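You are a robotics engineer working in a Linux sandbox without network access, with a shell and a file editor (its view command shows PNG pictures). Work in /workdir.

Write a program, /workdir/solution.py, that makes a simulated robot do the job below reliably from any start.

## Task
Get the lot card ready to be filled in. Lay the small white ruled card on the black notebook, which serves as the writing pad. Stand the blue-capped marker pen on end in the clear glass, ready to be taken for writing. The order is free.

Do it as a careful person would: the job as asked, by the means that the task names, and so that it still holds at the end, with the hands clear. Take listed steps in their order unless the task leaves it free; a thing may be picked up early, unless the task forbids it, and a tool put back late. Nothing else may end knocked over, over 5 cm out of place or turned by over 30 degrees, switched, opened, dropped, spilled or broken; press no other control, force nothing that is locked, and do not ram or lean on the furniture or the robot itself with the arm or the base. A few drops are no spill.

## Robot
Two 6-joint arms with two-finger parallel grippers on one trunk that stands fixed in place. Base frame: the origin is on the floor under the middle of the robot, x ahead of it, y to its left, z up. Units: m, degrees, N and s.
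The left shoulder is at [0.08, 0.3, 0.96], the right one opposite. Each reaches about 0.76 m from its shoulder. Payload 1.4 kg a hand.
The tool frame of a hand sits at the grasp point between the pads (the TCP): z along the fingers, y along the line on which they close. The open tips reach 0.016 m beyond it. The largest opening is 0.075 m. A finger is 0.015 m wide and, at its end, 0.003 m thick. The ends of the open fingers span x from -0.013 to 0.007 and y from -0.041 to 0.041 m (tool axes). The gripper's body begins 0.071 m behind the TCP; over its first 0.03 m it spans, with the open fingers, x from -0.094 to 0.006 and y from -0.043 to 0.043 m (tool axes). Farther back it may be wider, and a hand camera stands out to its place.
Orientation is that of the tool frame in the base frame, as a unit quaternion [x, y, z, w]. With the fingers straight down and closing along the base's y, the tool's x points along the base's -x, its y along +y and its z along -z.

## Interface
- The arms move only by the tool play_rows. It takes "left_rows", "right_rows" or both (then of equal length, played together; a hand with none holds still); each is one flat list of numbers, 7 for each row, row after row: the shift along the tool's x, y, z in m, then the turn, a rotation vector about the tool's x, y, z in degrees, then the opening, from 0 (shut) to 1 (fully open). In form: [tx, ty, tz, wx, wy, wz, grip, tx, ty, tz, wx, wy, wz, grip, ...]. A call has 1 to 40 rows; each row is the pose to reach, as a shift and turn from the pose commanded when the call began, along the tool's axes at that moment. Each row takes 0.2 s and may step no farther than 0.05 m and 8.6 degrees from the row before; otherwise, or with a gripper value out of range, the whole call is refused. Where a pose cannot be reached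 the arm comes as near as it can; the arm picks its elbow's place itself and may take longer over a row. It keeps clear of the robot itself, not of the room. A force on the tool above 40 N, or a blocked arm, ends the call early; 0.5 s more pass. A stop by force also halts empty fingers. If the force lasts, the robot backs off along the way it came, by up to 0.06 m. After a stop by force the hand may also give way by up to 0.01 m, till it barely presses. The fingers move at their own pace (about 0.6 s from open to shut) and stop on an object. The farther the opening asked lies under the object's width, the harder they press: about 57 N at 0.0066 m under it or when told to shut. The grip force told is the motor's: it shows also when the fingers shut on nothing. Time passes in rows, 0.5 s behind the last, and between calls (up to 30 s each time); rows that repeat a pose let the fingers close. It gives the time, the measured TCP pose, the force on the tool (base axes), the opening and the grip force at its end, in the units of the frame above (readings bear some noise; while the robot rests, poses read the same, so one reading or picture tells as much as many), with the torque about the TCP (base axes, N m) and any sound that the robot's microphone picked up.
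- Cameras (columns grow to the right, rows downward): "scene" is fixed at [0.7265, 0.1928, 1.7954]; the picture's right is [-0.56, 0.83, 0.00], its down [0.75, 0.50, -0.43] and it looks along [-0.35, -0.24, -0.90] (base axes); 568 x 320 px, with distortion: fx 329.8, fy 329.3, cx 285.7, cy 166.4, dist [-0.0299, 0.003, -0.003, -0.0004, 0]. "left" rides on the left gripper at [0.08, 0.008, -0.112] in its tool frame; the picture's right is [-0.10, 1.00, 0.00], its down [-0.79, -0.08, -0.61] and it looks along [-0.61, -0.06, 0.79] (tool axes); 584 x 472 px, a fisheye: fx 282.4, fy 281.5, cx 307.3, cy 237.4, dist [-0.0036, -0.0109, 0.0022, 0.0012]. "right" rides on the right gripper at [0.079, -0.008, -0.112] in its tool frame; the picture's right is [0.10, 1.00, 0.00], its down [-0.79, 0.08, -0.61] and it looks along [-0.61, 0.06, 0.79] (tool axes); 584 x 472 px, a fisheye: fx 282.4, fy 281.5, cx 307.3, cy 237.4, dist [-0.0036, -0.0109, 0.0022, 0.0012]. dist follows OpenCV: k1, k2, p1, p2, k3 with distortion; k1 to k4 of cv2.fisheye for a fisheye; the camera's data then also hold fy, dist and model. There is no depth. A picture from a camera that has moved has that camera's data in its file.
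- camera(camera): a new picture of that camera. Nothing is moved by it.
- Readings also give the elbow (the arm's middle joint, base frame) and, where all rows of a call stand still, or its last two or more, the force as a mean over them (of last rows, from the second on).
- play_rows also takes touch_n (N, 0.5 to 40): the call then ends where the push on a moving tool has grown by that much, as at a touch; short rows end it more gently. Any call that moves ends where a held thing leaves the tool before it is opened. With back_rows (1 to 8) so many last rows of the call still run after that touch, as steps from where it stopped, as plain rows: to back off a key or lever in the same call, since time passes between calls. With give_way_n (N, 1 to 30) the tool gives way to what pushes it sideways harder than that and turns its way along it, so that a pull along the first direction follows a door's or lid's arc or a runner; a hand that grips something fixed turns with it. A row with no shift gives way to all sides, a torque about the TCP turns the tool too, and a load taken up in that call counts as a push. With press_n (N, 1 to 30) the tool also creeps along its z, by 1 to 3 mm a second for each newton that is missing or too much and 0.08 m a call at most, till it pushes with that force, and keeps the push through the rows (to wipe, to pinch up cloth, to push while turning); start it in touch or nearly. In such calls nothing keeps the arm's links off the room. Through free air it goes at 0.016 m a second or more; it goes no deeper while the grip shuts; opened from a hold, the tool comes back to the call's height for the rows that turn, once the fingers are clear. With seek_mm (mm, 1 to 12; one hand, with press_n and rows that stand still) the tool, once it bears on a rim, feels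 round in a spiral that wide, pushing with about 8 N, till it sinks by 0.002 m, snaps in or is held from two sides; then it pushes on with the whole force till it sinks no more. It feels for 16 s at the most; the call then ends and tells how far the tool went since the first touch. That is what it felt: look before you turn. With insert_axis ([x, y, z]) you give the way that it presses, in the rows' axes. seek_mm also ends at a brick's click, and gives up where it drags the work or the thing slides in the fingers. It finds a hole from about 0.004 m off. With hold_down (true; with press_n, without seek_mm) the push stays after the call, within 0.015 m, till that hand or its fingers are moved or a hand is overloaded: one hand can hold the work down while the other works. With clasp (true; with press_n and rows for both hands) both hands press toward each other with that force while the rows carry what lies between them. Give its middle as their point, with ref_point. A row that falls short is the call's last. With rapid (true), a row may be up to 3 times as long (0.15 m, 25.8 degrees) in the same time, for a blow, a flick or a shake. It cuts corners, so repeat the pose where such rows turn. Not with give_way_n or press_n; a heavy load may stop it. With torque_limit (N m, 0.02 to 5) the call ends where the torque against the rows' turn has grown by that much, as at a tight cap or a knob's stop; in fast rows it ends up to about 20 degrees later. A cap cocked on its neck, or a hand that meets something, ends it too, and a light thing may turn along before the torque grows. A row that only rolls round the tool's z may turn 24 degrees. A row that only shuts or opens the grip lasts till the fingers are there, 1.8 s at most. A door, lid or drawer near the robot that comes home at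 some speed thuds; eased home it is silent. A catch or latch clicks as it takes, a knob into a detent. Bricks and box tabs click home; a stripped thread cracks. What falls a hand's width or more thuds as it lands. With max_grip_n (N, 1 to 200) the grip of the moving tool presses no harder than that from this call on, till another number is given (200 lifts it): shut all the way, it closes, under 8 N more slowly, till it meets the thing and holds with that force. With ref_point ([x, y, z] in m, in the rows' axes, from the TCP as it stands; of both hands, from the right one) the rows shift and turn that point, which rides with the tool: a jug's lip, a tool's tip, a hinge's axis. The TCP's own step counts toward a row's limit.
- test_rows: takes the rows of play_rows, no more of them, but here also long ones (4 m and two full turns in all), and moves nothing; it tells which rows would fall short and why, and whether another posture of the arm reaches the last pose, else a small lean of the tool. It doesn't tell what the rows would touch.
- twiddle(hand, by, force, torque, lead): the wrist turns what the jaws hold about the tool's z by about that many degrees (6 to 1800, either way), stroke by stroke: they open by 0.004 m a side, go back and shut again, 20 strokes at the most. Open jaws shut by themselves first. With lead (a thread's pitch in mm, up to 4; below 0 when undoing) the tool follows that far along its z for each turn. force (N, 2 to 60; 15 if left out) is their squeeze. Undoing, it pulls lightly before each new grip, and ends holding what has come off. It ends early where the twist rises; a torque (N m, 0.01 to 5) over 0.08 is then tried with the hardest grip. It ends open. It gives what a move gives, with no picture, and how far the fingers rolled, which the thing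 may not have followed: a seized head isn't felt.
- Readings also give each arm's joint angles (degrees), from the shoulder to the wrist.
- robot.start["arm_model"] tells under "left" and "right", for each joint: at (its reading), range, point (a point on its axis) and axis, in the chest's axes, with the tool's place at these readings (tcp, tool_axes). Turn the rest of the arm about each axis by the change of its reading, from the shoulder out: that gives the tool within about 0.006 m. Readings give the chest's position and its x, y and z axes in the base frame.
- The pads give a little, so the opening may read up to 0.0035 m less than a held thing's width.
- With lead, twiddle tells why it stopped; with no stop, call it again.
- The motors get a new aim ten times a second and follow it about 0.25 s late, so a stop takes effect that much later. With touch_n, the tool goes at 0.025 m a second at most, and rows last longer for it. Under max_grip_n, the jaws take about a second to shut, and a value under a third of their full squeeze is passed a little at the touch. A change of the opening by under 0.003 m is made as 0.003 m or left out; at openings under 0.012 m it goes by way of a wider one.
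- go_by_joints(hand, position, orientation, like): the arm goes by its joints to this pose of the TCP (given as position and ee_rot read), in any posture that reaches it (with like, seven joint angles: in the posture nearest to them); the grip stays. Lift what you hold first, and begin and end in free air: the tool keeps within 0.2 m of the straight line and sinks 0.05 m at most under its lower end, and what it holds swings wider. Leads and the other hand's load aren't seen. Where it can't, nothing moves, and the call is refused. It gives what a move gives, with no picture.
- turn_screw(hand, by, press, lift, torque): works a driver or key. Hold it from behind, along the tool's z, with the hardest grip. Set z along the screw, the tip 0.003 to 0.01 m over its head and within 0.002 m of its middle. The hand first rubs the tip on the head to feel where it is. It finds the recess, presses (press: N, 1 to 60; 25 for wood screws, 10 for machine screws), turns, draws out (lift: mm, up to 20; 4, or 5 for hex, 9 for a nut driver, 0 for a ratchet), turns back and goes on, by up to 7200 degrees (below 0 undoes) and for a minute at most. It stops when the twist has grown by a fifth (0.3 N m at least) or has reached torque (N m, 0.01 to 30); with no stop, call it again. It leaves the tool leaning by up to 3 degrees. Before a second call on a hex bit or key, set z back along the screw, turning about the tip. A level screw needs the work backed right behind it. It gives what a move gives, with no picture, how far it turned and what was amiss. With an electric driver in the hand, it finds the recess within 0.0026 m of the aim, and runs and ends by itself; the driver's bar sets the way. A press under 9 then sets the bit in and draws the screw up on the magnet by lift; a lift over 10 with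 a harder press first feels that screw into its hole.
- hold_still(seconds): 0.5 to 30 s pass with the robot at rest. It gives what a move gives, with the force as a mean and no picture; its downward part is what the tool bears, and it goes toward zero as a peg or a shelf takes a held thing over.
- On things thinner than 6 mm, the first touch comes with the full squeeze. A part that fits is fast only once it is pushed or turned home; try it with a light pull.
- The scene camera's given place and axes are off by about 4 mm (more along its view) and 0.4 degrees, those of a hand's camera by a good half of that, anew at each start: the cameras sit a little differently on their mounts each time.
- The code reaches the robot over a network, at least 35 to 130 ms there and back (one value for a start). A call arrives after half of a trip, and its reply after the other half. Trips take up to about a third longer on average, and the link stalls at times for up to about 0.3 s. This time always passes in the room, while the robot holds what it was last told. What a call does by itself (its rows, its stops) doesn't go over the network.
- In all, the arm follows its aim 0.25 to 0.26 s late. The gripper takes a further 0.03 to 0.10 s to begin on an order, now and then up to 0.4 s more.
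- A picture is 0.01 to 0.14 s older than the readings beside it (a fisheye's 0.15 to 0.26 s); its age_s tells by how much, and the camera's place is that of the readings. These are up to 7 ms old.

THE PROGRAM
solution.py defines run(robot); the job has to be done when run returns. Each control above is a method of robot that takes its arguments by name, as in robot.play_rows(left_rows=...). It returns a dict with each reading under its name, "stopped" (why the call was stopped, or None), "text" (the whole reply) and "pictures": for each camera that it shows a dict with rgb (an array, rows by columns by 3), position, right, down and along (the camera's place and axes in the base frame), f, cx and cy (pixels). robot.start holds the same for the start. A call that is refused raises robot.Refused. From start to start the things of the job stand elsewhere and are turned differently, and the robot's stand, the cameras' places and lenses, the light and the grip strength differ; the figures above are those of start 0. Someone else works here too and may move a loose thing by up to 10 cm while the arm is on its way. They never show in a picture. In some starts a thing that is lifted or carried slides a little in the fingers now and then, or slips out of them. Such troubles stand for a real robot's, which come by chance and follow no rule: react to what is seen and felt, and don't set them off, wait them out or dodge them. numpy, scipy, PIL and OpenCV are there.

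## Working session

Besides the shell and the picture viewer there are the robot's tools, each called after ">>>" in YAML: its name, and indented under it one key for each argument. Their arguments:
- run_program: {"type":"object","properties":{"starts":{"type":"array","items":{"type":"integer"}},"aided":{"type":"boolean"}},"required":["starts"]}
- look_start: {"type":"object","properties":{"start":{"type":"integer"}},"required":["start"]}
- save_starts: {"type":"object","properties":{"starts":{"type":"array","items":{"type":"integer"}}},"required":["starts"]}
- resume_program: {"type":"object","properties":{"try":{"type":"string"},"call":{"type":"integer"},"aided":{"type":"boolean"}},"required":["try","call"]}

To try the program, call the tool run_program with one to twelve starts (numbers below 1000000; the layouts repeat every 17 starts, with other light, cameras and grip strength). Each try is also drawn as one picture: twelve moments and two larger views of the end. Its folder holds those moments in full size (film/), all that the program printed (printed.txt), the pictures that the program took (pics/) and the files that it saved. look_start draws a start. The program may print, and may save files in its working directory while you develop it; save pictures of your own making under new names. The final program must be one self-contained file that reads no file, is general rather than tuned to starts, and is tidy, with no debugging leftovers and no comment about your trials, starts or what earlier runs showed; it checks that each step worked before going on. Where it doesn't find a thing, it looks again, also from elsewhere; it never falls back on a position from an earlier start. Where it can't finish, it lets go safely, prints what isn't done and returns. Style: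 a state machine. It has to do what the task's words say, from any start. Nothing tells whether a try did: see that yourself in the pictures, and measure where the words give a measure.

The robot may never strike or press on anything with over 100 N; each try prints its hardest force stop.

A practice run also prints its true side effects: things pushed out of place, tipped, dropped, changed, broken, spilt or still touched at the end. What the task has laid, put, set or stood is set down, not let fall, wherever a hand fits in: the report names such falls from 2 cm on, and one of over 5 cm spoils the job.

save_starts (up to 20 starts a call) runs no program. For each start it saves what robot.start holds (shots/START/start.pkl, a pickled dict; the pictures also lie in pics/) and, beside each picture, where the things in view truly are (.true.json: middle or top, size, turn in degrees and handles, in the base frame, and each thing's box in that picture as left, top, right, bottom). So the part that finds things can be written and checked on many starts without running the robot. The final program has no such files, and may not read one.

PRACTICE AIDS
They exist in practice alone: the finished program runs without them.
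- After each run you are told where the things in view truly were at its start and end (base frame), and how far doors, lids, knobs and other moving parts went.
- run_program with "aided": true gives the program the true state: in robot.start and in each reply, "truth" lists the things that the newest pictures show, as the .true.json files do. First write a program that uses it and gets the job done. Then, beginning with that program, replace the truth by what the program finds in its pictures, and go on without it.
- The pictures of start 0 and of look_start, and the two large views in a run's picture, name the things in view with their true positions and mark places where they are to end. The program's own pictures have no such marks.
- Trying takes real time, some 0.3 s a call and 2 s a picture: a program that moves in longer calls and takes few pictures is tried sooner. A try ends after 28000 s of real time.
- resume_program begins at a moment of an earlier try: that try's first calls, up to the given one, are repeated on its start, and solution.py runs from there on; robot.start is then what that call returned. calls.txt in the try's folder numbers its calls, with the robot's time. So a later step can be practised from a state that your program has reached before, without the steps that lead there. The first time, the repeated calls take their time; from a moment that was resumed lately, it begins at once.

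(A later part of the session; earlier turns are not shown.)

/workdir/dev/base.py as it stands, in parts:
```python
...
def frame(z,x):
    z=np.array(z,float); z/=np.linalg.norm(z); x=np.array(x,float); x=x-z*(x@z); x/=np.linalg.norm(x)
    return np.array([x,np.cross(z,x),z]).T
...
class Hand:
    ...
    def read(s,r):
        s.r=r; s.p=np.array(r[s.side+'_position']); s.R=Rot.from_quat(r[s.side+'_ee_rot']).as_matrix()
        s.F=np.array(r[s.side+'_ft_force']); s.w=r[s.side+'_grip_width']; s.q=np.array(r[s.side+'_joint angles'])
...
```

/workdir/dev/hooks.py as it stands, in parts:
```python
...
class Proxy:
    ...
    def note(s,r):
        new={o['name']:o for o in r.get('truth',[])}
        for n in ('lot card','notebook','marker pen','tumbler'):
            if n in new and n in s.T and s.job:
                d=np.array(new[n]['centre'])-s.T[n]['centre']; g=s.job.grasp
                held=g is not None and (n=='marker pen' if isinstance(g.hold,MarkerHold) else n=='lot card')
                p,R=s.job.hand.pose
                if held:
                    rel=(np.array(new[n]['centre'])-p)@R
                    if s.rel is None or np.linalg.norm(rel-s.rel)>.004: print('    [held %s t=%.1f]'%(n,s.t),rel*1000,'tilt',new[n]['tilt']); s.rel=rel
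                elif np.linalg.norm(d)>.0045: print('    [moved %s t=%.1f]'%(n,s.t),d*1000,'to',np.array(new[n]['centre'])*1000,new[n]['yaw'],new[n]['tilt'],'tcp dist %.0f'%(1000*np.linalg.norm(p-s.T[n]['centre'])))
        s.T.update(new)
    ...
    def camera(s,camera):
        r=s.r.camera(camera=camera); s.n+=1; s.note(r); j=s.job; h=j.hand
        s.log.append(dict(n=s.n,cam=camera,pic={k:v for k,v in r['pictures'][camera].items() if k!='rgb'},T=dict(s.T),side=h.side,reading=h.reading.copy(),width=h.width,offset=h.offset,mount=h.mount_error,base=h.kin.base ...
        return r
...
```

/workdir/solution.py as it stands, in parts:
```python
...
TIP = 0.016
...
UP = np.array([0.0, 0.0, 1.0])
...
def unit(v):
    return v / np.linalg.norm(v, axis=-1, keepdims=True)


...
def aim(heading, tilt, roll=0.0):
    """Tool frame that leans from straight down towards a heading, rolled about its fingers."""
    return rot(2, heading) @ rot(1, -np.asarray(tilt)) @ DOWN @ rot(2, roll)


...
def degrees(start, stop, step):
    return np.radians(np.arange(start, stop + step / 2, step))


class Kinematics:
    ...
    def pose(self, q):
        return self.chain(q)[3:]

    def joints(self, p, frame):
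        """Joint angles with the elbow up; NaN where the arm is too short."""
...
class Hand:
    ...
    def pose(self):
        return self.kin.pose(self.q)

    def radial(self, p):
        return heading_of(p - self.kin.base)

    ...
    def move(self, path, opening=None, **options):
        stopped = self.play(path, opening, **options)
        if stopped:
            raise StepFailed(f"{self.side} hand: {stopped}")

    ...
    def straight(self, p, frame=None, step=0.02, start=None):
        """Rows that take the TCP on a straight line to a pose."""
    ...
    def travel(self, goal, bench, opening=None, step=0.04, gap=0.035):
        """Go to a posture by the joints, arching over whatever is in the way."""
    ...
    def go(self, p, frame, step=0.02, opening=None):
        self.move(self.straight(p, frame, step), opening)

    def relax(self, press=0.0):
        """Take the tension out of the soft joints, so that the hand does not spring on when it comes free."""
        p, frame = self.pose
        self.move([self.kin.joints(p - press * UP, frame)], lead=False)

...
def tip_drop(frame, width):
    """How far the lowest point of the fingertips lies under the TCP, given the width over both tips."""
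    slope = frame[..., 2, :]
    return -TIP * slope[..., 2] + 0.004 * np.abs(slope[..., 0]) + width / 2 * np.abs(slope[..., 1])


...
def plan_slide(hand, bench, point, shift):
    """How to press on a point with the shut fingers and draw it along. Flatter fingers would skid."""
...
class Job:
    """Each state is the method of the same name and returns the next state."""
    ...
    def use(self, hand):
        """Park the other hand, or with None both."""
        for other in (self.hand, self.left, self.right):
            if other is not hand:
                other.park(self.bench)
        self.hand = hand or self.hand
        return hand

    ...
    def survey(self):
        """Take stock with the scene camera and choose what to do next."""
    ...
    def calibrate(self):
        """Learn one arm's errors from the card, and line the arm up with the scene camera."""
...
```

```bash
cd /workdir && for f in dev/e2.py dev/e3.py dev/e4.py dev/e5.py; do echo "== $f"; cat $f | cut -c1-220 | head -40; done; for r in runs/006_start0 runs/007_start1 runs/010_start0; do echo "== $r"; head -50 $r/printed.txt | cut -c1-200; done
```

```text
== dev/e2.py
def run(robot):
    for side,sg in (('left',1),('right',-1)):
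        h=Hand(robot,side)
        def jm(q1,n,tag):
            q0,_=h.arm.ik(h.cp,h.cR,h.qnow())
            P=[h.arm.fk(q0+(q1-q0)*i/n) for i in range(1,n+1)]
            rows=[float(v) for a,b in P for v in (*(h.cR.T@(a-h.cp)),*Rot.from_matrix(h.cR.T@b).as_rotvec(degrees=True),h.g)]
            r=robot.play_rows(**{side+'_rows':rows}); h.read(r); h.cp,h.cR=P[-1]; extra(r)
            print(side,tag,'lag',(np.degrees(q1)-h.q[J]).round(2))
        for p,tl,ro in (([.42,.25,.95],20,0),([.58,.1,.93],40,0),([.45,.1,.93],70,90*sg)):
            p=np.array(p)*[1,sg,1]; R=h.radial(p,tl,ro); h.goto(p,R)
            q,_=h.arm.ik(p,R,h.qnow()); s=np.radians([1,1,-1,1,1,1]); print(np.degrees(q).round())
            jm(q+3*s,8,'+'); jm(q+3.5*s,1,'+.5');jm(q+3.7*s,1,'+.2'); jm(q+1*s,2,'- fast'); jm(q-3*s,8,'-'); jm(q-3*s,5,'wait'); jm(q,1,'+ fast')
        p=[.32,.5*sg,.98]; h.goto(p,h.radial(p,15))
== dev/e3.py
def run(robot):
    H={s:Hand(robot,s) for s in ('left','right')}
    LOG.append(robot.start); T=truth(robot.start)
    def th(n,dz=0): return Thing(np.array(T[n]['centre'])+[0,0,dz],np.radians(T[n]['yaw']))
    def bench():
        b=th('notebook'); b.heading+=np.pi/2
        return Bench(.782,(.44,0),th('lot card'),b,th('marker pen'),th('tumbler',.046))
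    def shot(c):
        r=robot.camera(camera=c); T.update(truth(r)); LOG.append(dict(r,cam=c,q=None if c=='scene' else H[c].reading.copy(),all=dict(T)))
    for h in H.values(): h.park(bench())
    shot('scene')
    for s,sg in (('left',1),('right',-1)):
        h=H[s]
        for tilt,roll,swing,dist in ((35,0,0,.26),(55,-70*sg,25*sg,.22),(25,-30*sg,-20*sg,.22),(45,60*sg,0,.22)):
            q=h.viewpoint(bench().card.middle,bench(),*np.radians([tilt,roll,swing]),dist)
            h.travel(q,bench()); shot(s); print(s,np.degrees(q).round(),h.pose[0])
        if s=='right':
            q=h.viewpoint(bench().marker.middle,bench(),.5,0,0,.22); h.travel(q,bench()); shot(s)
            q=h.viewpoint(bench().glass.middle,bench(),.5,0,0,.22); h.travel(q,bench()); shot(s)
        h.park(bench())
    shot('scene')
    dump()
== dev/e4.py
def run(robot):
    j=Job0(robot); j.survey(); h=j.left; j.calibrate(h); b=j.bench
    v=j.look(h,np.array([b.edge[0],0.1,b.top]),.3,0,0,.2); e=find_edge(v,b.top,b.edge,.03,(0.0,0.2)); print('edge',b.edge,e); b.edge=e
    def lag(): return np.degrees(h.command-h.reading).round(1)
    for tilt,roll,x,y in ((0,0,.475,-.0+.2),(20,0,.49,.14),(35,0,.52,.14),(35,180,.52,.14)):
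        R=aim(h.radial(np.array([x,y,0])),np.radians(tilt),np.radians(roll)*.65); p=np.array([x,y,b.top+.05]); 
        if tilt==0: p[1]=.13
        q=h.kin.joints(p,R); h.travel(q,b,0.0); print('tilt',tilt,roll,'arrive',((h.pose[0]-p)*1000).round(1),lag())
        h.settle(q,.001); print('  settled',((h.pose[0]-p)*1000).round(1),lag())
        for z in (.028,.022,.018,.014,.010,.006,.002):
            p[2]=b.top+z; h.move(h.straight(p,R,.01)); print('   z',z*1000,((h.pose[0]-[x,p[1],b.top])*1000).round(1),lag(),h.force)
        p[2]=b.top+.05; h.move(h.straight(p,R,.02))
    R=aim(-.3,np.radians(10)); 
    for dz in (.008,-.01):
        p=np.array([b.edge[0]-.05,.1,b.top+.05]); h.travel(h.kin.joints(p,R),b); p[2]=b.top+dz; h.move(h.straight(p,R))
        for d in (.035,.025,.02,.015,.01,.005,0,-.005,-.01):
            p[0]=b.edge[0]-d; h.move(h.straight(p,R,.01)); print('   x',-d*1000,((h.pose[0]-[b.edge[0]+.1*b.edge[1],.1,b.top])*1000).round(1),lag(),h.force)
        p[0]=b.edge[0]-.05; h.move(h.straight(p,R)); p[2]=b.top+.05; h.move(h.straight(p,R))
    h.park(b)
== dev/e5.py
def show(tag,h,*names):
    print(tag,'t',h.pose[0].round(4),'w',h.width,[(n,LAST[n]['centre'],LAST[n]['yaw'],LAST[n]['tilt']) for n in names])
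def run(robot):
    j=Job0(robot); j.survey(); h=j.right; j.calibrate(h); b=j.bench
    v=j.look(h,b.glass.middle,.5,0,0,.2); b.glass,s=find_rim(v,np.r_[b.glass.middle[:2],b.top+GLASS_HEIGHT],.12); print('glass',s,b.glass.middle-LAST['tumbler']['centre'])
    v=j.look(h,b.marker.middle,.5,0,0,.22); b.marker,s=MARKER_OUTLINE.find(v,np.r_[b.marker.middle[:2],b.top+MARKER_RADIUS],.12); print('marker',s,b.marker.middle-LAST['marker pen']['centre'])
    c,p,R,hd=plan_marker_grasp(h,b); way=along(hd)@R; print('plan',c,way,np.degrees(np.arcsin(R[2,1])))
    q=h.kin.joints(p+OVER_MARKER*UP,R); h.travel(q,b,MARKER_OPENING); h.settle(q)
    v=j.picture(h); m,s=MARKER_OUTLINE.fit(v,b.marker); print('over',s,m.middle-b.marker.middle); show('over',h,'marker pen')
    h.move(h.straight(p-.002*UP,R,.015)); show('down',h,'marker pen'); print(h.pose[0]-p)
    h.grip(0.0); show('grip',h,'marker pen')
    p1,R1=h.pose; foot=(b.marker.middle+along(hd)*MARKER_LENGTH/2-p1)@R1; way=along(hd)@R1
    h.move(h.straight(p+OVER_MARKER*UP,R,.02)); show('lift',h,'marker pen'); b.marker=None
    j.picture(h)
    h.load=np.c_[foot-np.outer(np.linspace(.005,.13,6),way),np.full(6,.01)]
    c,p,R=plan_standing(h,b,foot,way); shaft=-R@way
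    q=h.kin.joints(p+OVER_GLASS*shaft,R); h.travel(q,b,gap=.02); h.settle(q,.003); show('hover',h,'marker pen','tumbler')
    p1,R1=h.pose; print('expected middle',p1+R1@(foot-way*MARKER_LENGTH/2))
    j.picture(h); j.picture()
    h.move(h.straight(p+.012*shaft,R,.02)); show('in',h,'marker pen','tumbler')
    for d in (.004,-.004,-.01):
        h.move(h.straight(p+d*shaft,R,.01)); show('in%d'%(d*1000),h,'marker pen'); print(((h.pose[0]-p)*1000).round(1),h.force)
    h.grip(.05,2); show('open',h,'marker pen','tumbler'); h.load=np.zeros((0,4))
    h.move(h.straight(p+.07*shaft,R,.02)); show('up',h,'marker pen','tumbler'); b.marker_stands=True
    j.look(h,b.glass.middle,.5,0,0,.24); h.park(b); j.picture(); show('end',h,'marker pen','tumbler')
== runs/006_start0
 left t 1.6 goto [0.45 0.2  0.9 ] err mm [ 1.5  1.3 -3.1] rot [0.3 0.9 0.3] F [ 6.4 -1.   0.2] dq [-0.2  1.1 -0.9  0.6  0.1 -0. ]
=== tilt 38 g 0 depth 0.0 dx -0.04 [0.613 0.03  0.783]
 left t 3.7 goto [0.598 0.037 0.83 ] err mm [1.  2.1 3.3] rot [0.1 0.  0.3] F [-10.2   5.9   0.7] dq [-0.2 -0.  -0.7  0.8  0.1 -0. ]
 left t 5.3 cmd [0.598 0.037 0.795] err mm [2.2 1.2 9.1] rot [-0.1 -0.3  0.2] F [-1.3  0.7  2. ] w 0.0 stop False [([0.613, 0.03, 0.783], -113.0, 0)]
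 left t 7.0 cmd [0.578 0.037 0.795] err mm [13.3 -0.9  7.6] rot [-0.7 -2.2  0.2] F [ 9.5 -3.9  0.5] w 0.0 stop False [([0.608, 0.029, 0.783], -113.0, 0)]
 left t 8.2 cmd [0.568 0.037 0.795] err mm [13.6 -0.8  7.4] rot [-0.7 -2.2  0.2] F [ 9.3 -2.4 -0.1] w 0.0 stop False [([0.601, 0.029, 0.783], -113.0, 0)]
 left t 9.4 cmd [0.558 0.037 0.795] err mm [12.2 -1.   7.3] rot [-0.6 -2.1  0.2] F [ 6.6 -2.   1.4] w 0.0 stop False [([0.594, 0.028, 0.783], -113.0, 0)]
 left t 10.4 cmd [0.573 0.037 0.84 ] err mm [ -3.2   1.5 -12.7] rot [0.9 1.2 0.2] F [-2.3  0.9 -1.9] w 0.0 stop False [([0.593, 0.028, 0.783], -113.0, 0)]
=== tilt 38 g 0 depth 0.008 dx -0.04 [0.593 0.028 0.783]
 left t 11.3 goto [0.578 0.035 0.83 ] err mm [-0.6 -1.3  5.6] rot [-0.1 -0.4  0.4] F [-7.9  4.   0. ] dq [ 0.2 -0.7 -0.   0.3  0.5  0.3]
 left t 13.1 cmd [0.578 0.035 0.787] err mm [ 5.5 -3.2 14.7] rot [-0.6 -1.4  0.4] F [-0.3  0.   2.5] w 0.0 stop False [([0.594, 0.028, 0.783], -113.0, 0)]
 left t 14.7 cmd [0.558 0.035 0.787] err mm [18.5 -4.8 14.6] rot [-1.7 -3.8  0.1] F [ 6.7 -2.1  1.8] w 0.0 stop False [([0.591, 0.028, 0.783], -113.0, 0)]
 left t 16.0 cmd [0.548 0.035 0.787] err mm [18.1 -4.2 14.4] rot [-1.5 -3.7  0.3] F [ 6.5 -1.1  0.4] w 0.0 stop False [([0.583, 0.029, 0.783], -113.0, 0)]
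 left t 17.2 cmd [0.538 0.035 0.787] err mm [18.2 -3.7 14.7] rot [-1.5 -3.7  0.3] F [ 7.5 -1.1  1.4] w 0.0 stop False [([0.575, 0.029, 0.783], -113.0, 0)]
 left t 18.2 cmd [0.553 0.035 0.84 ] err mm [ -4.7   3.2 -13.1] rot [1.  1.2 0.2] F [-0.2  0.1 -3.8] w 0.0 stop False [([0.573, 0.03, 0.783], -113.0, 0)]
=== tilt 38 g 0 depth 0.02 dx -0.05 [0.573 0.03  0.783]
 left t 19.1 goto [0.558 0.037 0.83 ] err mm [-2.8  0.6  1.5] rot [0.1 0.  0.3] F [-5.5  2.4  0.1] dq [ 0.2 -0.6  0.6  0.1  0.3  0.2]
 left t 21.1 cmd [0.558 0.037 0.775] err mm [11.2 -6.1 25.6] rot [-1.6 -3.2  0.3] F [-0.8 -0.7  6. ] w 0.0 stop False [([0.58, 0.027, 0.783], -113.0, 0)]
 left t 22.9 cmd [0.533 0.037 0.775] err mm [27.2 -7.5 25.7] rot [-2.9 -6.1  0.2] F [ 5.9 -1.4  3. ] w 0.0 stop False [([0.574, 0.027, 0.783], -113.0, 0)]
 left t 24.2 cmd [0.5205 0.037  0.775 ] err mm [27.4 -7.6 25.7] rot [-2.7 -6.2  0.4] F [ 6.1 -1.4  2.8] w 0.0 stop False [([0.565, 0.028, 0.783], -113.0, 0)]
 left t 25.4 cmd [0.508 0.037 0.775] err mm [28.2 -8.  25.9] rot [-2.9 -6.4  0.5] F [ 7.9 -3.3  1. ] w 0.0 stop False [([0.555, 0.027, 0.783], -113.0, 0)]
 left t 26.4 cmd [0.523 0.037 0.84 ] err mm [ -5.7   3.5 -11.5] rot [0.8 1.  0.3] F [-0.4 -0.1 -2.1] w 0.0 stop False [([0.548, 0.03, 0.783], -113.0, 0)]
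=== tilt 44 g 0 depth 0.008 dx -0.04 [0.548 0.03  0.783]
 left t 27.2 goto [0.533 0.037 0.83 ] err mm [-3.1 -1.4 -4.1] rot [0.7 0.6 0.2] F [ 2.4 -3.  -0.1] dq [ 0.4  0.4 -0.2  0.6  0.6  0.3]
 left t 29.1 cmd [0.533 0.037 0.787] err mm [ 5.3 -4.1 13.8] rot [-0.6 -1.5  0.3] F [-1.1 -0.2  3.4] w 0.0 stop False [([0.55, 0.029, 0.783], -113.0, 0)]
 left t 30.8 cmd [0.513 0.037 0.787] err mm [13.9 -6.1 13.8] rot [-1.6 -3.1 -0.3] F [ 3.9 -1.8  1.8] w 0.0 stop False [([0.55, 0.029, 0.783], -113.0, 0)]
 left t 32.0 cmd [0.503 0.037 0.787] err mm [14.2 -6.3 13.6] rot [-1.6 -3.1 -0.3] F [ 3.2 -1.9  1.4] w 0.0 stop False [([0.55, 0.029, 0.783], -113.0, 0)]
 left t 33.0 cmd [0.493 0.037 0.787] err mm [14.1 -5.7 13.6] rot [-1.7 -3.2 -0.3] F [ 6.4 -3.6  0.8] w 0.0 stop False [([0.549, 0.029, 0.791], -113.0, 14)]
 left t 34.1 cmd [0.508 0.037 0.84 ] err mm [ -4.2   1.1 -11. ] rot [0.8 0.9 0.1] F [-1.5 -0.3 -4.1] w 0.0 stop False [([0.547, 0.031, 0.783], -113.0, 0)]
=== tilt 28 g 0 depth 0.02 dx -0.05 [0.547 0.031 0.783]
 left t 35.3 goto [0.532 0.038 0.83 ] err mm [-1.4 -0.2  2. ] rot [ 0.1 -0.3  0.3] F [-6.7  4.   0.2] dq [ 0.3 -0.6  0.6 -0.2  0.5  0.4]
 left t 37.3 cmd [0.532 0.038 0.775] err mm [ 9.1 -6.2 26.1] rot [-1.2 -2.7  0.4] F [-1.3  0.4  6. ] w 0.0 stop False [([0.554, 0.027, 0.783], -113.0, 0)]
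 left t 39.2 cmd [0.507 0.038 0.775] err mm [30.5 -8.6 26.1] rot [-2.7 -6.7  0.6] F [ 5.3 -2.   3.4] w 0.0 stop False [([0.554, 0.027, 0.783], -113.0, 0)]
 left t 40.4 cmd [0.4945 0.038  0.775 ] err mm [32.5 -8.1 26.3] rot [-2.9 -6.9  0.7] F [ 7.2 -1.5  3.7] w 0.0 stop False [([0.544, 0.027, 0.783], -113.0, 0)]
 left t 41.6 cmd [0.482 0.038 0.775] err mm [32.7 -9.2 26.2] rot [-3.  -7.   0.8] F [ 4.7 -2.1  2.5] w 0.0 stop False [([0.533, 0.026, 0.783], -114.0, 0)]
 left t 42.7 cmd [0.497 0.038 0.84 ] err mm [ -4.5   3.6 -16.6] rot [1.1 1.1 0.3] F [-0.1 -0.5 -3.8] w 0.0 stop False [([0.524, 0.03, 0.783], -114.0, 0)]
== runs/007_start1
 left t 1.2 goto [0.42 0.25 0.95] err mm [ 1.   1.7 -1.8] rot [-0.1  0.5  0.2] F [ 1.6 -0.3  0.4] dq [-0.4  0.7 -0.5  0.4 -0.3 -0.1]
[ 8. 11. 99. 50. 90.  0.]
left + lag [ 0.31  0.57 -0.63  0.46  0.49  0.6 ]
left +.5 lag [ 0.21  0.57 -0.43  0.26  0.49  0.2 ]
left +.2 lag [ 0.41  0.77 -0.63  0.46  0.79  0.4 ]
left - fast lag [ 0.11 -0.73  0.57 -0.44 -0.11 -0.3 ]
left - lag [-0.19 -0.53  0.17 -0.24 -0.61 -0.1 ]
left wait lag [-0.19 -0.53  0.17 -0.24 -0.61 -0.1 ]
left + fast lag [ 0.31  0.87 -1.13  0.66  0.09  0.2 ]
 left t 12.1 goto [0.58 0.1  0.93] err mm [-2.3  1.2  2.1] rot [-0.2 -0.   0. ] F [-6.5  2.7 -1.9] dq [-0.1 -0.8  0.8 -0.1 -0.1 -0. ]
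[21. 39. 70. 31. 90.  0.]
left + lag [ 0.24  0.87 -0.54  0.37  0.5   0.2 ]
left +.5 lag [ 0.24  0.77 -0.54  0.27  0.5   0.2 ]
left +.2 lag [ 0.14  0.57 -0.04 -0.03  0.3   0.1 ]
left - fast lag [-0.06 -0.83  0.16 -0.43 -0.4  -0.6 ]
left - lag [-0.16 -1.03  0.36 -0.43 -0.6  -0.5 ]
left wait lag [-0.16 -1.03  0.36 -0.43 -0.6  -0.5 ]
left + fast lag [ 0.24  1.07 -1.04  0.97  0.3   0.3 ]
 left t 24.7 goto [0.45 0.1  0.93] err mm [ 1.2 -0.4 -4.4] rot [-0.   0.7  0.1] F [ 5.3 -3.  -2.7] dq [-0.1  0.7 -0.4  0.3 -0.2  0.4]
[ 36.  11. 148. -49.  98. -87.]
left + lag [ 0.12  0.53 -0.56  0.35  0.23  0.06]
left +.5 lag [ 0.22  0.33 -0.66  0.35  0.43  0.36]
left +.2 lag [ 0.12  0.53 -0.36 -0.15  0.13  0.26]
left - fast lag [-0.48 -0.77  0.34 -0.25 -0.77 -0.14]
left - lag [-0.38 -0.57  0.34 -0.15 -0.57 -0.64]
left wait lag [-0.38 -0.57  0.34 -0.15 -0.47 -0.64]
left + fast lag [ 0.02  0.43 -0.76  0.85  0.23  0.26]
 left t 38.9 goto [0.32 0.5  0.98] err mm [-0.5 -0.2 -5.8] rot [-0.1  0.8 -0.2] F [-0.4 -0.4 -2.2] dq [ 0.2  0.5  0.6 -0.5  0.3 -0.1]
 right t 40.0 goto [ 0.42 -0.25  0.95] err mm [ 0.4 -1.9 -2.3] rot [-0.1  0.5 -0.2] F [ 2.9 -1.5  0.6] dq [-0.3  0.5 -0.2  0.3  0.  -0.1]
[ 8. 11. 99. 50. 90.  0.]
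right + lag [ 0.3   0.68 -0.72  0.45  0.49  0.31]
right +.5 lag [ 0.4   0.58 -0.52  0.25  0.49  0.21]
right +.2 lag [ 0.4   0.38 -0.32  0.05  0.69  0.41]
right - fast lag [-0.3  -0.72  0.38 -0.25 -0.61 -0.49]
right - lag [-0.3  -0.52  0.28 -0.15 -0.31 -0.49]
right wait lag [-0.3  -0.52  0.28 -0.15 -0.31 -0.49]
right + fast lag [ 0.1   0.68 -0.52  0.35  0.19  0.31]
 right t 50.9 goto [ 0.58 -0.1   0.93] err mm [-1.1 -2.   4.2] rot [ 0.1  0.2 -0.3] F [3.3 1.3 0.7] dq [-0.1 -0.4 -0.4  1.   0.   0.2]
[21. 39. 70. 31. 90.  0.]
right + lag [ 0.23  0.38  0.14 -0.21  0.5   0.11]
right +.5 lag [ 0.23  0.88 -0.36  0.39  0.5   0.01]
right +.2 lag [ 0.23  1.08 -0.56  0.59  0.6   0.11]
right - fast lag [-0.17 -1.22  0.34 -0.61 -0.2  -0.39]
right - lag [-0.17 -1.32  0.84 -0.81 -0.3  -0.39]
right wait lag [-0.17 -1.32  0.84 -0.81 -0.4  -0.39]
right + fast lag [ 0.33  0.78 -0.26  0.19  0.2   0.31]
 right t 63.5 goto [ 0.45 -0.1   0.93] err mm [ 2.2 -0.5 -3. ] rot [-0.1  0.8 -0.1] F [ 4.4  1.5 -1.2] dq [-0.3  0.4 -0.7  1.  -0.3  0.3]
[ 36.  11. 148. -48.  98. -87.]
right + lag [ 0.22  0.72 -0.49  0.21  0.33  0.17]
right +.5 lag [ 0.22  0.12 -0.39  0.51  0.13  0.07]
== runs/010_start0
left [ 0.4  0.3 -0.3  0.6  0.8  0.9] top 0.7806749711785835 card [-0.0015 -0.0004 -0.0008] 0.5116303687457963
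edge (np.float64(0.43963986251061354), np.float64(-0.00042844938591267114)) (np.float64(0.44102920563495024), np.float64(-0.003765174963911344))
tilt 0 0 arrive [-0.6 -1.3  1.7] [-0.4  0.9 -0.6  0.3 -0.3  0.3]
  settled [0.7 0.4 0.4] [-0.3  0.8 -0.2  0.1 -0.2  0.1]
   z 28.0 [-1.4 -0.7 26.3] [ 0.   0.4  0.4 -0.4 -0.1 -0.2] [-11.4   4.4   0.7]
   z 22.0 [-0.3  0.1 22.8] [-0.2  0.6  0.7 -0.6 -0.2  0.1] [-0.1 -0.8  1.9]
   z 18.0 [-0.4  0.1 18.4] [-0.   0.9  0.1 -0.1  0.1 -0.1] [ 4.7 -2.4  0.3]
   z 14.0 [ 0.1 -0.4 16.1] [ 0.   1.  -0.3 -0.2  0.2  0.3] [-3.8  1.9  1.6]
   z 10.0 [ 0.7  0.1 16. ] [-0.2  1.3 -0.  -0.7 -0.   0.2] [ 2.6 -1.4  3.7]
   z 6.0 [ 0.8  0.  15.9] [-0.   1.8  0.6 -1.2 -0.3  0.2] [ 2.5 -1.6  5.5]
   z 2.0 [ 0.7 -0.2 15.9] [ 0.1  2.1  1.  -1.8 -0.3  0.1] [-7.1  2.3  5.7]
tilt 20 0 arrive [-0.9  2.  -2.2] [-0.1  0.6 -0.1  0.1  0.1 -0.2]
  settled [ 0.9 -0.9  0.6] [ 0.   0.4 -0.8  0.5 -0.2 -0. ]
   z 28.0 [-1.   0.7 27.5] [-0.2  0.5  0.6 -0.8 -0.   0.1] [ 2.4 -2.1  0.5]
   z 22.0 [-1.4 -0.1 21.4] [-0.   0.5  0.6 -0.7 -0.2 -0.2] [-0.2 -0.4  2. ]
   z 18.0 [-0.1  0.9 17.9] [-0.2  0.6  0.5 -0.4 -0.1 -0. ] [ 0.2 -0.5  2. ]
   z 14.0 [-1.   0.3 16.8] [-0.1  1.   0.5 -0.8 -0.4  0.2] [-0.4  0.7  5.1]
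   z 10.0 [-0.7  0.8 16.1] [-0.2  1.3  0.7 -1.4 -0.3  0.3] [-0.8  0.8  6.3]
   z 6.0 [-1.1 -0.5 16.1] [-0.2  1.8  1.  -2.1 -0.4  0.3] [-2.7  1.7  8. ]
   z 2.0 [-1.5  0.4 15.6] [-0.3  2.2  1.1 -2.8 -0.4  0.2] [0.5 0.1 9.5]
tilt 35 0 arrive [ 0.9 -0.3  1.1] [-0.2  0.7  0.5 -0.1 -0.2 -0.1]
  settled [ 0.6 -0.1  0.5] [-0.3 -0.5 -0.4 -0.2 -0.3 -0.3]
   z 28.0 [-1.8 -0.4 26.9] [-0.3  0.7 -0.1  0.1 -0.2 -0.3] [ 2.6 -1.   1.5]
   z 22.0 [-1.9  0.5 19.8] [-0.2  0.5 -0.6 -0.4  0.  -0.3] [-3.8  1.3  1.7]
   z 18.0 [ 1.1 -0.2 18.7] [-0.2  0.6 -0.1 -0.2  0.2 -0.3] [-3.1  0.3  1.9]
   z 14.0 [ 0.6 -0.3 16.2] [-0.1  0.9  0.4 -0.3  0.  -0.3] [-1.8  0.4  3.3]
   z 10.0 [ 0.3 -0.2 15.3] [-0.   1.3  0.6 -1.   0.3 -0.2] [-1.6  0.4  5.3]
   z 6.0 [ 0.8 -0.  15.5] [ 0.   1.8  0.8 -1.6  0.3 -0. ] [-3.8  1.9  6.9]
   z 2.0 [-0.1 -0.6 15. ] [-0.   2.4  0.8 -2.3  0.   0.1] [-4.1  1.2  9.6]
tilt 35 180 arrive [-1.4  0.2 -2.1] [ 0.1  0.5  0.1  0.2  0.1 -0.3]
  settled [-0.   0.7  0.2] [ 0.  -0.6  0.2 -0.2 -0.2 -0.1]
   z 28.0 [-1.1 -0.6 26.5] [ 0.1  0.5  0.2 -0.  -0.3  0.3] [0.3 0.9 2.2]
   z 22.0 [-0.9  1.1 19.5] [-0.1  0.4  0.  -0.4 -0.   0.3] [ 1.8 -1.8  0.3]
   z 18.0 [-2.1 -0.2 15.6] [ 0.1  0.5  0.2 -0.9  0.3  0.3] [-1.5  0.3  2.1]
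   z 14.0 [-1.5  1.7 14.5] [-0.2  0.9  0.3 -0.8 -0.   0.2] [-1.8  0.4  3. ]
   z 10.0 [-1.1 -0.4 14.2] [-0.   1.4 -0.3 -1.1 -0.4 -0.1] [-7.5  2.6  6.8]
   z 6.0 [ 0.2  1.2 14.2] [-0.2  2.  -0.4 -1.8 -0.5 -0. ] [-9.9  3.2  8.8]
   z 2.0 [ 0.7  0.1 13.8] [-0.1  2.4 -0.1 -1.7 -1.1  0.1] [-10.3   2.3  10.4]
   x -35.0 [-34.   -0.5   8. ] [-0.3  0.4 -0.1  0.  -0.5 -0.4] [-4.3  2.8  0.4]
   x -25.0 [-24.    0.1   8.2] [-0.3  0.4 -0.1 -0.  -0.6 -0.5] [-4.7  1.8 -0.2]
   x -20.0 [-18.7  -0.2   8.4] [-0.3  0.5 -0.1  0.  -0.7 -0.6] [-5.3  2.2  0.3]
   x -15.0 [-15.   -0.3   7.9] [-0.4  0.5 -0.3  0.1 -0.7 -0.6] [-8.5  3.3  0.4]
   x -10.0 [-13.4   0.2   8.2] [-0.4  0.6 -0.4 -0.6 -0.4 -0.6] [-6.   1.7  0.9]
   x -5.0 [-12.9   0.7   8.5] [-0.4  0.7 -0.5 -2.1  0.2 -0.6] [-7.2  2.2  1.4]
   x 0 [-12.6   1.2   8.5] [-0.6  0.7 -0.5 -3.1  0.9 -0.4] [-3.2 -0.7  2.6]
   x 5.0 [-12.2   0.6   9.2] [-0.8  0.9 -0.8 -3.7  1.3 -0.5] [-7.4  1.7  3.1]
   x 10.0 [-12.1   1.2   8.9] [-1.   0.9 -1.  -4.5  1.3 -0.7] [-11.7   3.6   2.5]
   x -35.0 [-35.1   1.   -9.8] [-0.1  0.6 -0.5  0.1 -0.2 -0.1] [-7.9  3.3  1.7]
   x -25.0 [-25.7   0.7  -9.9] [-0.2  0.5 -0.3 -0.2 -0.2 -0.3] [-4.7  1.4  1.7]
   x -20.0 [-25.7   1.   -9.8] [-0.4  0.6 -0.5 -1.   0.1 -0.4] [-5.7  1.7  1.5]
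```

```bash
cd /workdir && cat b.sh; cat > dev/x1.py <<'EOF'

def run(robot):
    P=Proxy(robot); j=Job(P); P.job=j; P.quiet=True
    j.survey(); j.calibrate(); b=j.bench; h=j.left; C='lot card'
    def card():
        o=P.T[C]; return np.array(o['centre'])+shift0
    shift0=(b.card.middle-P.T[C]['centre'])*[1,1,1]
    def trial(tilt,press,step,roll=0,opening=0.0,moves=None,lead=True,**opt):
        P.r.camera(camera='scene'); P.note(P.r.camera(camera='scene'))
        c=card(); R=aim(h.radial(c),np.radians(tilt),np.radians(roll))
        p=c-R[:,2]*TIP*[1,1,0]+tip_drop(R,opening)*UP
        try:
            h.travel(h.kin.joints(p+.03*UP,R),b,opening); t=p-press*UP; h.go(t,R,.012)
            out=[]
            for m in moves or ([-.04,0,0],[.04,0,0]):
                m=np.array(m,float)
                c0=card(); p0=h.pose[0]+h.pose[1][:,2]*TIP; y0=P.T[C]['yaw']
                h.move(h.straight(t+m,R,step,(t,R)),lead=lead,**opt); t=t+m
                P.note(P.r.camera(camera='left'))
                p1=h.pose[0]+h.pose[1][:,2]*TIP; u=unit(m)
                out.append('f%.0f c%.0f z%.1f y%d t%d'%((p1-p0)@u*1000,(card()-c0)@u*1000,(h.pose[0][2]-tip_drop(h.pose[1],opening)-b.top)*1000,P.T[C]['yaw']-y0,P.T[C]['tilt']))
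            h.relax(press/2); h.go(h.pose[0]+.03*UP,h.pose[1])
            print('tilt',tilt,'press',press*1000,'step',step*1000,'roll',roll,'open',opening,'lead',lead,opt,' | '.join(out),'x %.3f'%card()[0])
        except StepFailed as e: print(tilt,press,step,roll,'fail',e); h.go(h.pose[0]+.03*UP,h.pose[1])
    def home():
        d=np.array([.53,.08,0])-card()*[1,1,0]
        if np.linalg.norm(d)>.03: trial(int(np.clip((card()[0]-.45)*200,15,34)),.016,.006,moves=[d*min(1,.06/np.linalg.norm(d))])
    for _ in range(4): home()
    for a,k in (((20,.007,.012),{}),((20,.007,.004),{}),((20,.007,.012),dict(lead=False)),((20,.003,.012),{}),((20,.015,.012),{}),((20,.015,.004),{}),((20,.025,.012),{}),
              ((8,.007,.012),{}),((8,.015,.012),{}),((34,.007,.012),{}),((34,.015,.012),{}),((34,.025,.012),{}),((34,.015,.004),{}),
              ((20,.012,.012),dict(roll=85)),((34,.012,.012),dict(roll=85)),((20,.012,.012),dict(opening=.03)),((34,.012,.012),dict(opening=.03))):
        trial(*a,**k); home()
    j.use(None)
EOF
sed -i 's/            if n in new and n in s.T and s.job:/            if n in new and n in s.T and s.job and not getattr(s,"quiet",0):/' dev/hooks.py
cat src/*.py dev/hooks.py dev/x1.py > solution.py; python -m py_compile solution.py
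```

```text
#!/bin/sh
cd /workdir; cat src/*.py "$@" > solution.py; python -m py_compile solution.py
```

>>> run_program:
  starts: [3]
  aided: true

```text
start 3: the program crashed; ended at 35 s after 27 calls; force stops 0; side effects: none; picture: runs/014_start3/film.png
truly, at the start (base frame, m): lot card middle [0.588, 0.018, 0.783], turned 21.0 degrees; notebook middle [0.57, 0.29, 0.788], turned 174.0 degrees; marker pen middle [0.635, -0.192, 0.791], turned -78.0 degrees; tumbler middle [0.559, -0.382, 0.828], turned -100.0 degrees; paper offcut middle [0.763, 0.318, 0.787], turned -89.0 degrees; paper offcut middle [0.752, 0.373, 0.785], turned -90.0 degrees; paper offcut middle [0.773, 0.38, 0.787], turned -90.0 degrees; long paper trimming middle [0.786, 0.36, 0.792], its own corners [[0.718, 0.416, 0.79], [0.75, 0.37, 0.796], [0.86, 0.31, 0.785], [0.729, 0.425, 0.789]], 100% lying open; paper offcut middle [0.77, 0.416, 0.809], turned -99.0 degrees; paper offcut middle [0.796, 0.295, 0.785], turned -86.0 degrees; large carrier bag middle [0.575, -0.657, 0.782], its own corners [[0.455, -0.5, 0.782], [0.455, -0.82, 0.782], [0.695, -0.82, 0.782], [0.695, -0.5, 0.784]], 100% lying open; paper offcut middle [0.801, 0.337, 0.787], turned -90.0 degrees; paper offcut middle [0.784, 0.374, 0.789], turned -89.0 degrees; paper offcut middle [0.766, 0.429, 0.784], turned -90.0 degrees
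truly, at the end (base frame, m): lot card middle [0.588, 0.018, 0.783], turned 21.0 degrees; notebook middle [0.57, 0.29, 0.788], turned 174.0 degrees; marker pen middle [0.635, -0.192, 0.791], turned -78.0 degrees; tumbler middle [0.559, -0.382, 0.828], turned -100.0 degrees; large carrier bag middle [0.575, -0.657, 0.782], its own corners [[0.455, -0.5, 0.782], [0.455, -0.82, 0.782], [0.695, -0.82, 0.782], [0.695, -0.5, 0.784]], 100% lying open
truly, parts that move: kitchen scale tare button slides from 0 (shut) to 2 (open) mm: -0 at the start, -0 to -0 on the way, -0 at the end
SURVEY t=0 call 0 c- b- m- g-
CALIBRATE t=6 call 3 c[-6 -7] b[ -7 -10] m[-4 -5] g[-5 -7]
26 0.016 0.006 0 fail left hand: no clear way
26 0.016 0.006 0 fail left hand: no clear way
26 0.016 0.006 0 fail left hand: no clear way
26 0.016 0.006 0 fail left hand: no clear way
20 0.007 0.012 0 fail left hand: no clear way
Traceback (most recent call last):
  File "solution.py", line 1478, in trial
    h.travel(h.kin.joints(p+.03*UP,R),b,opening); t=p-press*UP; h.go(t,R,.012)
    ~~~~~~~~^^^^^^^^^^^^^^^^^^^^^^^^^^^^^^^^^^^^
  File "solution.py", line 718, in travel
    raise StepFailed(f"{self.side} hand: no clear way")
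<run_path>.StepFailed: left hand: no clear way

During handling of the above exception, another exception occurred:

Traceback (most recent call last):
  File "solution.py", line 1497, in run
    trial(*a,**k); home()
    ~~~~~^^^^^^^^
  File "solution.py", line 1489, in trial
    except StepFailed as e: print(tilt,press,step,roll,'fail',e); h.go(h.pose[0]+.03*UP,h.pose[1])
                                                                  ~~~~^^^^^^^^^^^^^^^^^^^^^^^^^^^^
  File "solution.py", line 731, in go
    self.move(self.straight(p, frame, step), opening)
              ~~~~~~~~~~~~~^^^^^^^^^^^^^^^^
  File "solution.py", line 702, in straight
    raise StepFailed(f"{self.side} hand: a straight move leaves the arm's reach")
<run_path>.StepFailed: left hand: a straight move leaves the arm's reach
```

```bash
cd /workdir && python - <<'EOF'
s=open('dev/x1.py').read()
s=s.replace("trial(int(np.clip((card()[0]-.45)*200,15,34)),.016,.006,moves=[d*min(1,.06/np.linalg.norm(d))])","""
            d=d*min(1,.06/np.linalg.norm(d)); pl=plan_slide(h,b,card(),d); trial(int(np.degrees(np.arccos(-pl.frame[2,2]))),.016,.006,moves=[d],R=pl.frame)""")
s=s.replace("lead=True,**opt):","lead=True,R=None,**opt):").replace("R=aim(h.radial(c),np.radians(tilt),np.radians(roll))","R=aim(h.radial(c),np.radians(tilt),np.radians(roll)) if R is None else R")
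s=s.replace("; h.go(h.pose[0]+.03*UP,h.pose[1])\n    def home","\n    def home").replace("[.53,.08,0]","[.52,.12,0]")
open('dev/x1.py','w').write(s)
EOF
cat src/*.py dev/hooks.py dev/x1.py > solution.py; python -m py_compile solution.py
```

```text
(no output)
```

>>> run_program:
  starts: [3]
  aided: true

```text
start 3: the program ran to its end; ended at 417 s after 320 calls; force stops 0; side effects: none; picture: runs/015_start3/film.png
truly, at the start (base frame, m): lot card middle [0.588, 0.018, 0.783], turned 21.0 degrees; notebook middle [0.57, 0.29, 0.788], turned 174.0 degrees; marker pen middle [0.635, -0.192, 0.791], turned -78.0 degrees; tumbler middle [0.559, -0.382, 0.828], turned -100.0 degrees; paper offcut middle [0.763, 0.318, 0.787], turned -89.0 degrees; paper offcut middle [0.752, 0.373, 0.785], turned -90.0 degrees; paper offcut middle [0.773, 0.38, 0.787], turned -90.0 degrees; long paper trimming middle [0.786, 0.36, 0.792], its own corners [[0.718, 0.416, 0.79], [0.75, 0.37, 0.796], [0.86, 0.31, 0.785], [0.729, 0.425, 0.789]], 100% lying open; paper offcut middle [0.77, 0.416, 0.809], turned -99.0 degrees; paper offcut middle [0.796, 0.295, 0.785], turned -86.0 degrees; large carrier bag middle [0.575, -0.657, 0.782], its own corners [[0.455, -0.5, 0.782], [0.455, -0.82, 0.782], [0.695, -0.82, 0.782], [0.695, -0.5, 0.784]], 100% lying open; paper offcut middle [0.801, 0.337, 0.787], turned -90.0 degrees; paper offcut middle [0.784, 0.374, 0.789], turned -89.0 degrees; paper offcut middle [0.766, 0.429, 0.784], turned -90.0 degrees
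truly, at the end (base frame, m): lot card middle [0.557, 0.114, 0.783], turned 10.0 degrees; notebook middle [0.57, 0.29, 0.788], turned 174.0 degrees; marker pen middle [0.635, -0.192, 0.791], turned -78.0 degrees; tumbler middle [0.559, -0.382, 0.828], turned -100.0 degrees; large carrier bag middle [0.575, -0.657, 0.782], its own corners [[0.455, -0.5, 0.782], [0.455, -0.82, 0.782], [0.695, -0.82, 0.782], [0.695, -0.5, 0.784]], 100% lying open; kitchen scale middle [0.58, 0.84, 0.791], turned -90.0 degrees
truly, parts that move: kitchen scale tare button slides from 0 (shut) to 2 (open) mm: -0 at the start, -0 to -0 on the way, -0 at the end
{} f20 c11 z4.3 y0 t0 | f20 c8 z6.0 y0 t0 x 0.542
tilt 20 press 3.0 step 12.0 roll 0 open 0.0 lead True {} f29 c11 z5.3 y0 t0 | f29 c16 z6.1 y-1 t0 x 0.547
tilt 18 press 16.0 step 6.0 roll 0 open 0.0 lead True {} f11 c6 z5.1 y0 t0 x 0.544
tilt 20 press 15.0 step 12.0 roll 0 open 0.0 lead True {} f17 c12 z4.3 y0 t0 | f16 c11 z5.2 y0 t0 x 0.546
tilt 18 press 16.0 step 6.0 roll 0 open 0.0 lead True {} f10 c5 z4.8 y-1 t0 x 0.544
tilt 20 press 15.0 step 4.0 roll 0 open 0.0 lead True {} f17 c11 z5.0 y0 t0 | f15 c10 z5.3 y0 t0 x 0.544
tilt 18 press 16.0 step 6.0 roll 0 open 0.0 lead True {} f9 c5 z5.5 y0 t0 x 0.543
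tilt 20 press 25.0 step 12.0 roll 0 open 0.0 lead True {} f9 c4 z3.9 y0 t0 | f9 c4 z4.7 y0 t0 x 0.546
tilt 18 press 16.0 step 6.0 roll 0 open 0.0 lead True {} f11 c7 z4.5 y-1 t0 x 0.545
8 0.007 0.012 0 fail left hand: no clear way
tilt 18 press 16.0 step 6.0 roll 0 open 0.0 lead True {} f10 c6 z4.6 y0 t0 x 0.543
8 0.015 0.012 0 fail left hand: no clear way
tilt 34 press 7.0 step 12.0 roll 0 open 0.0 lead True {} f34 c16 z4.1 y0 t0 | f33 c21 z4.9 y0 t0 x 0.550
tilt 18 press 16.0 step 6.0 roll 0 open 0.0 lead True {} f10 c6 z4.8 y-1 t0 x 0.548
tilt 34 press 15.0 step 12.0 roll 0 open 0.0 lead True {} f29 c17 z3.5 y0 t0 | f29 c22 z4.1 y0 t0 x 0.560
tilt 21 press 16.0 step 6.0 roll 0 open 0.0 lead True {} f27 c19 z4.4 y-1 t0 x 0.549
tilt 34 press 25.0 step 12.0 roll 0 open 0.0 lead True {} f24 c16 z3.6 y0 t0 | f27 c22 z4.1 y0 t0 x 0.568
tilt 21 press 16.0 step 6.0 roll 0 open 0.0 lead True {} f34 c22 z4.8 y-1 t0 x 0.553
tilt 34 press 15.0 step 4.0 roll 0 open 0.0 lead True {} f27 c17 z3.5 y0 t0 | f30 c25 z4.7 y0 t0 x 0.569
tilt 21 press 16.0 step 6.0 roll 0 open 0.0 lead True {} f35 c24 z5.2 y-1 t0 x 0.550
tilt 20 press 12.0 step 12.0 roll 85 open 0.0 lead True {} f30 c22 z4.1 y0 t0 | f29 c26 z4.7 y0 t0 x 0.561
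tilt 18 press 16.0 step 6.0 roll 0 open 0.0 lead True {} f16 c9 z5.2 y0 t0 x 0.557
tilt 34 press 12.0 step 12.0 roll 85 open 0.0 lead True {} f36 c27 z3.2 y0 t0 | f36 c32 z4.5 y0 t0 x 0.570
tilt 21 press 16.0 step 6.0 roll 0 open 0.0 lead True {} f32 c19 z4.4 y0 t0 x 0.556
tilt 20 press 12.0 step 12.0 roll 0 open 0.03 lead True {} f21 c13 z5.3 y0 t0 | f20 c14 z5.8 y-1 t0 x 0.558
tilt 18 press 16.0 step 6.0 roll 0 open 0.0 lead True {} f14 c9 z4.8 y0 t0 x 0.552
tilt 34 press 12.0 step 12.0 roll 0 open 0.03 lead True {} f33 c20 z3.7 y1 t0 | f33 c25 z4.1 y-1 t0 x 0.565
tilt 21 press 16.0 step 6.0 roll 0 open 0.0 lead True {} f24 c16 z5.1 y0 t0 x 0.551
```

```bash
cd /workdir && head -14 runs/015_start3/printed.txt
```

```text
SURVEY t=0 call 0 c- b- m- g-
CALIBRATE t=6 call 3 c[-6 -7] b[ -7 -10] m[-4 -5] g[-5 -7]
tilt 29 press 16.0 step 6.0 roll 0 open 0.0 lead True {} f45 c34 z5.7 y-2 t0 x 0.577
tilt 29 press 16.0 step 6.0 roll 0 open 0.0 lead True {} f48 c34 z5.4 y0 t0 x 0.565
tilt 21 press 16.0 step 6.0 roll 0 open 0.0 lead True {} f41 c30 z4.7 y0 t0 x 0.556
tilt 21 press 16.0 step 6.0 roll 0 open 0.0 lead True {} f27 c20 z4.5 y-1 t0 x 0.548
tilt 20 press 7.0 step 12.0 roll 0 open 0.0 lead True {} f28 c13 z5.5 y0 t0 | f25 c17 z6.1 y0 t0 x 0.554
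tilt 18 press 16.0 step 6.0 roll 0 open 0.0 lead True {} f16 c9 z5.0 y-1 t0 x 0.549
tilt 20 press 7.0 step 4.0 roll 0 open 0.0 lead True {} f28 c14 z4.6 y0 t0 | f26 c16 z5.8 y0 t0 x 0.552
tilt 18 press 16.0 step 6.0 roll 0 open 0.0 lead True {} f16 c10 z5.1 y0 t0 x 0.544
tilt 20 press 7.0 step 12.0 roll 0 open 0.0 lead False {} f20 c11 z4.3 y0 t0 | f20 c8 z6.0 y0 t0 x 0.542
tilt 20 press 3.0 step 12.0 roll 0 open 0.0 lead True {} f29 c11 z5.3 y0 t0 | f29 c16 z6.1 y-1 t0 x 0.547
tilt 18 press 16.0 step 6.0 roll 0 open 0.0 lead True {} f11 c6 z5.1 y0 t0 x 0.544
tilt 20 press 15.0 step 12.0 roll 0 open 0.0 lead True {} f17 c12 z4.3 y0 t0 | f16 c11 z5.2 y0 t0 x 0.546
```

```bash
cd /workdir && python - <<'EOF'
s=open('dev/x1.py').read()
i=s.index("    def home():")
s=s[:i]+'''    def home():
        for _ in range(3):
            d=np.array([.55,.08,0])-card()*[1,1,0]
            if np.linalg.norm(d)>.035:
                trial(40,.01,.012,roll=85,moves=[d*min(1,.08/np.linalg.norm(d))],quiet=True)
    mv=[[-.025,0,0],[-.025,0,0],[.025,0,0],[.025,0,0]]; ms=[[0,.025,0],[0,.025,0],[0,-.025,0],[0,-.025,0]]
    home()
    for tilt,press,roll,m in ((25,.007,0,mv),(25,.007,90,mv),(25,.007,-90,mv),(25,.007,45,mv),(34,.007,90,mv),(34,.003,90,mv),(34,.015,90,mv),(45,.007,90,mv),(55,.007,90,mv),(62,.007,90,mv),(45,.007,-90,mv),(45,.007,60,mv),(45,.007,115,mv),(34,.007,90,ms),(34,.007,0,ms),(50,.007,90,ms)):
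        trial(tilt,press,.012,roll=roll,moves=m); home()
    j.use(None)
'''
s=s.replace("R=None,**opt","R=None,quiet=False,**opt").replace("            print('tilt',tilt","            if not quiet: print('tilt',tilt").replace(",'step',step*1000,'roll',roll,'open',opening,'lead',lead,opt,",",'roll',roll,").replace(" y%d t%d'%("," y%d t%d'.replace(' y%d t%d','%.0s%.0s')%(")
open('dev/x1.py','w').write(s)
EOF
cat src/*.py dev/hooks.py dev/x1.py > solution.py; python -m py_compile solution.py
```

```text
(no output)
```

>>> run_program:
  starts: [3]
  aided: true

```text
start 3: the program ran to its end; ended at 351 s after 278 calls; force stops 0; side effects: none; picture: runs/016_start3/film.png
truly, at the start (base frame, m): lot card middle [0.588, 0.018, 0.783], turned 21.0 degrees; notebook middle [0.57, 0.29, 0.788], turned 174.0 degrees; marker pen middle [0.635, -0.192, 0.791], turned -78.0 degrees; tumbler middle [0.559, -0.382, 0.828], turned -100.0 degrees; paper offcut middle [0.763, 0.318, 0.787], turned -89.0 degrees; paper offcut middle [0.752, 0.373, 0.785], turned -90.0 degrees; paper offcut middle [0.773, 0.38, 0.787], turned -90.0 degrees; long paper trimming middle [0.786, 0.36, 0.792], its own corners [[0.718, 0.416, 0.79], [0.75, 0.37, 0.796], [0.86, 0.31, 0.785], [0.729, 0.425, 0.789]], 100% lying open; paper offcut middle [0.77, 0.416, 0.809], turned -99.0 degrees; paper offcut middle [0.796, 0.295, 0.785], turned -86.0 degrees; large carrier bag middle [0.575, -0.657, 0.782], its own corners [[0.455, -0.5, 0.782], [0.455, -0.82, 0.782], [0.695, -0.82, 0.782], [0.695, -0.5, 0.784]], 100% lying open; paper offcut middle [0.801, 0.337, 0.787], turned -90.0 degrees; paper offcut middle [0.784, 0.374, 0.789], turned -89.0 degrees; paper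 offcut middle [0.766, 0.429, 0.784], turned -90.0 degrees
truly, at the end (base frame, m): lot card middle [0.576, 0.087, 0.783], turned 23.0 degrees; notebook middle [0.57, 0.29, 0.788], turned 174.0 degrees; marker pen middle [0.635, -0.192, 0.791], turned -78.0 degrees; tumbler middle [0.559, -0.382, 0.828], turned -100.0 degrees; large carrier bag middle [0.575, -0.657, 0.782], its own corners [[0.455, -0.5, 0.782], [0.455, -0.82, 0.782], [0.695, -0.82, 0.782], [0.695, -0.5, 0.784]], 100% lying open; kitchen scale middle [0.58, 0.84, 0.791], turned -90.0 degrees
truly, parts that move: kitchen scale tare button slides from 0 (shut) to 2 (open) mm: -0 at the start, -0 to -0 on the way, -0 at the end
SURVEY t=0 call 0 c- b- m- g-
CALIBRATE t=6 call 3 c[-6 -7] b[ -7 -10] m[-4 -5] g[-5 -7]
tilt 25 press 7.0 roll 0 f14 c7 z4.5 | f24 c13 z4.1 | f13 c9 z3.8 | f25 c18 z4.7 x 0.542
tilt 25 press 7.0 roll 90 f19 c13 z4.0 | f26 c16 z3.0 | f19 c14 z3.5 | f25 c20 z4.5 x 0.551
tilt 25 press 7.0 roll -90 f18 c10 z3.4 | f24 c15 z2.8 | f18 c11 z3.3 | f22 c15 z3.1 x 0.555
tilt 25 press 7.0 roll 45 f15 c12 z6.1 | f24 c17 z4.9 | f13 c11 z4.7 | f26 c20 z6.6 x 0.562
tilt 34 press 7.0 roll 90 f19 c12 z4.2 | f26 c16 z4.3 | f21 c16 z4.0 | f24 c19 z4.7 x 0.573
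tilt 34 press 3.0 roll 90 f21 c11 z5.2 | f26 c14 z4.1 | f23 c14 z4.3 | f25 c15 z5.5 x 0.580
tilt 34 press 15.0 roll 90 f19 c13 z4.6 | f26 c21 z4.5 | f19 c17 z4.4 | f26 c24 z4.8 x 0.596
tilt 45 press 7.0 roll 90 f21 c5 z4.5 | f26 c5 z3.9 | f23 c8 z4.3 | f25 c11 z5.2 x 0.581
tilt 55 press 7.0 roll 90 f24 c9 z5.7 | f26 c9 z4.4 | f26 c12 z5.1 | f25 c12 z4.9 x 0.589
tilt 62 press 7.0 roll 90 f24 c10 z5.4 | f26 c12 z5.3 | f25 c11 z4.7 | f26 c12 z5.6 x 0.574
tilt 45 press 7.0 roll -90 f21 c6 z3.8 | f24 c5 z2.9 | f21 c7 z3.8 | f25 c8 z3.9 x 0.579
tilt 45 press 7.0 roll 60 f21 c0 z6.0 | f25 c0 z4.8 | f24 c0 z5.3 | f23 c0 z5.9 x 0.580
tilt 45 press 7.0 roll 115 f25 c1 z5.7 | f27 c3 z5.6 | f25 c3 z5.1 | f26 c3 z6.5 x 0.583
tilt 34 press 7.0 roll 90 f19 c14 z5.9 | f26 c19 z5.3 | f16 c7 z5.0 | f25 c16 z5.6 x 0.597
tilt 34 press 7.0 roll 0 f16 c10 z6.1 | f26 c18 z5.6 | f12 c4 z5.5 | f27 c16 z6.2 x 0.584
tilt 50 press 7.0 roll 90 f23 c6 z5.8 | f27 c6 z4.6 | f22 c5 z4.6 | f24 c8 z5.0 x 0.588
```

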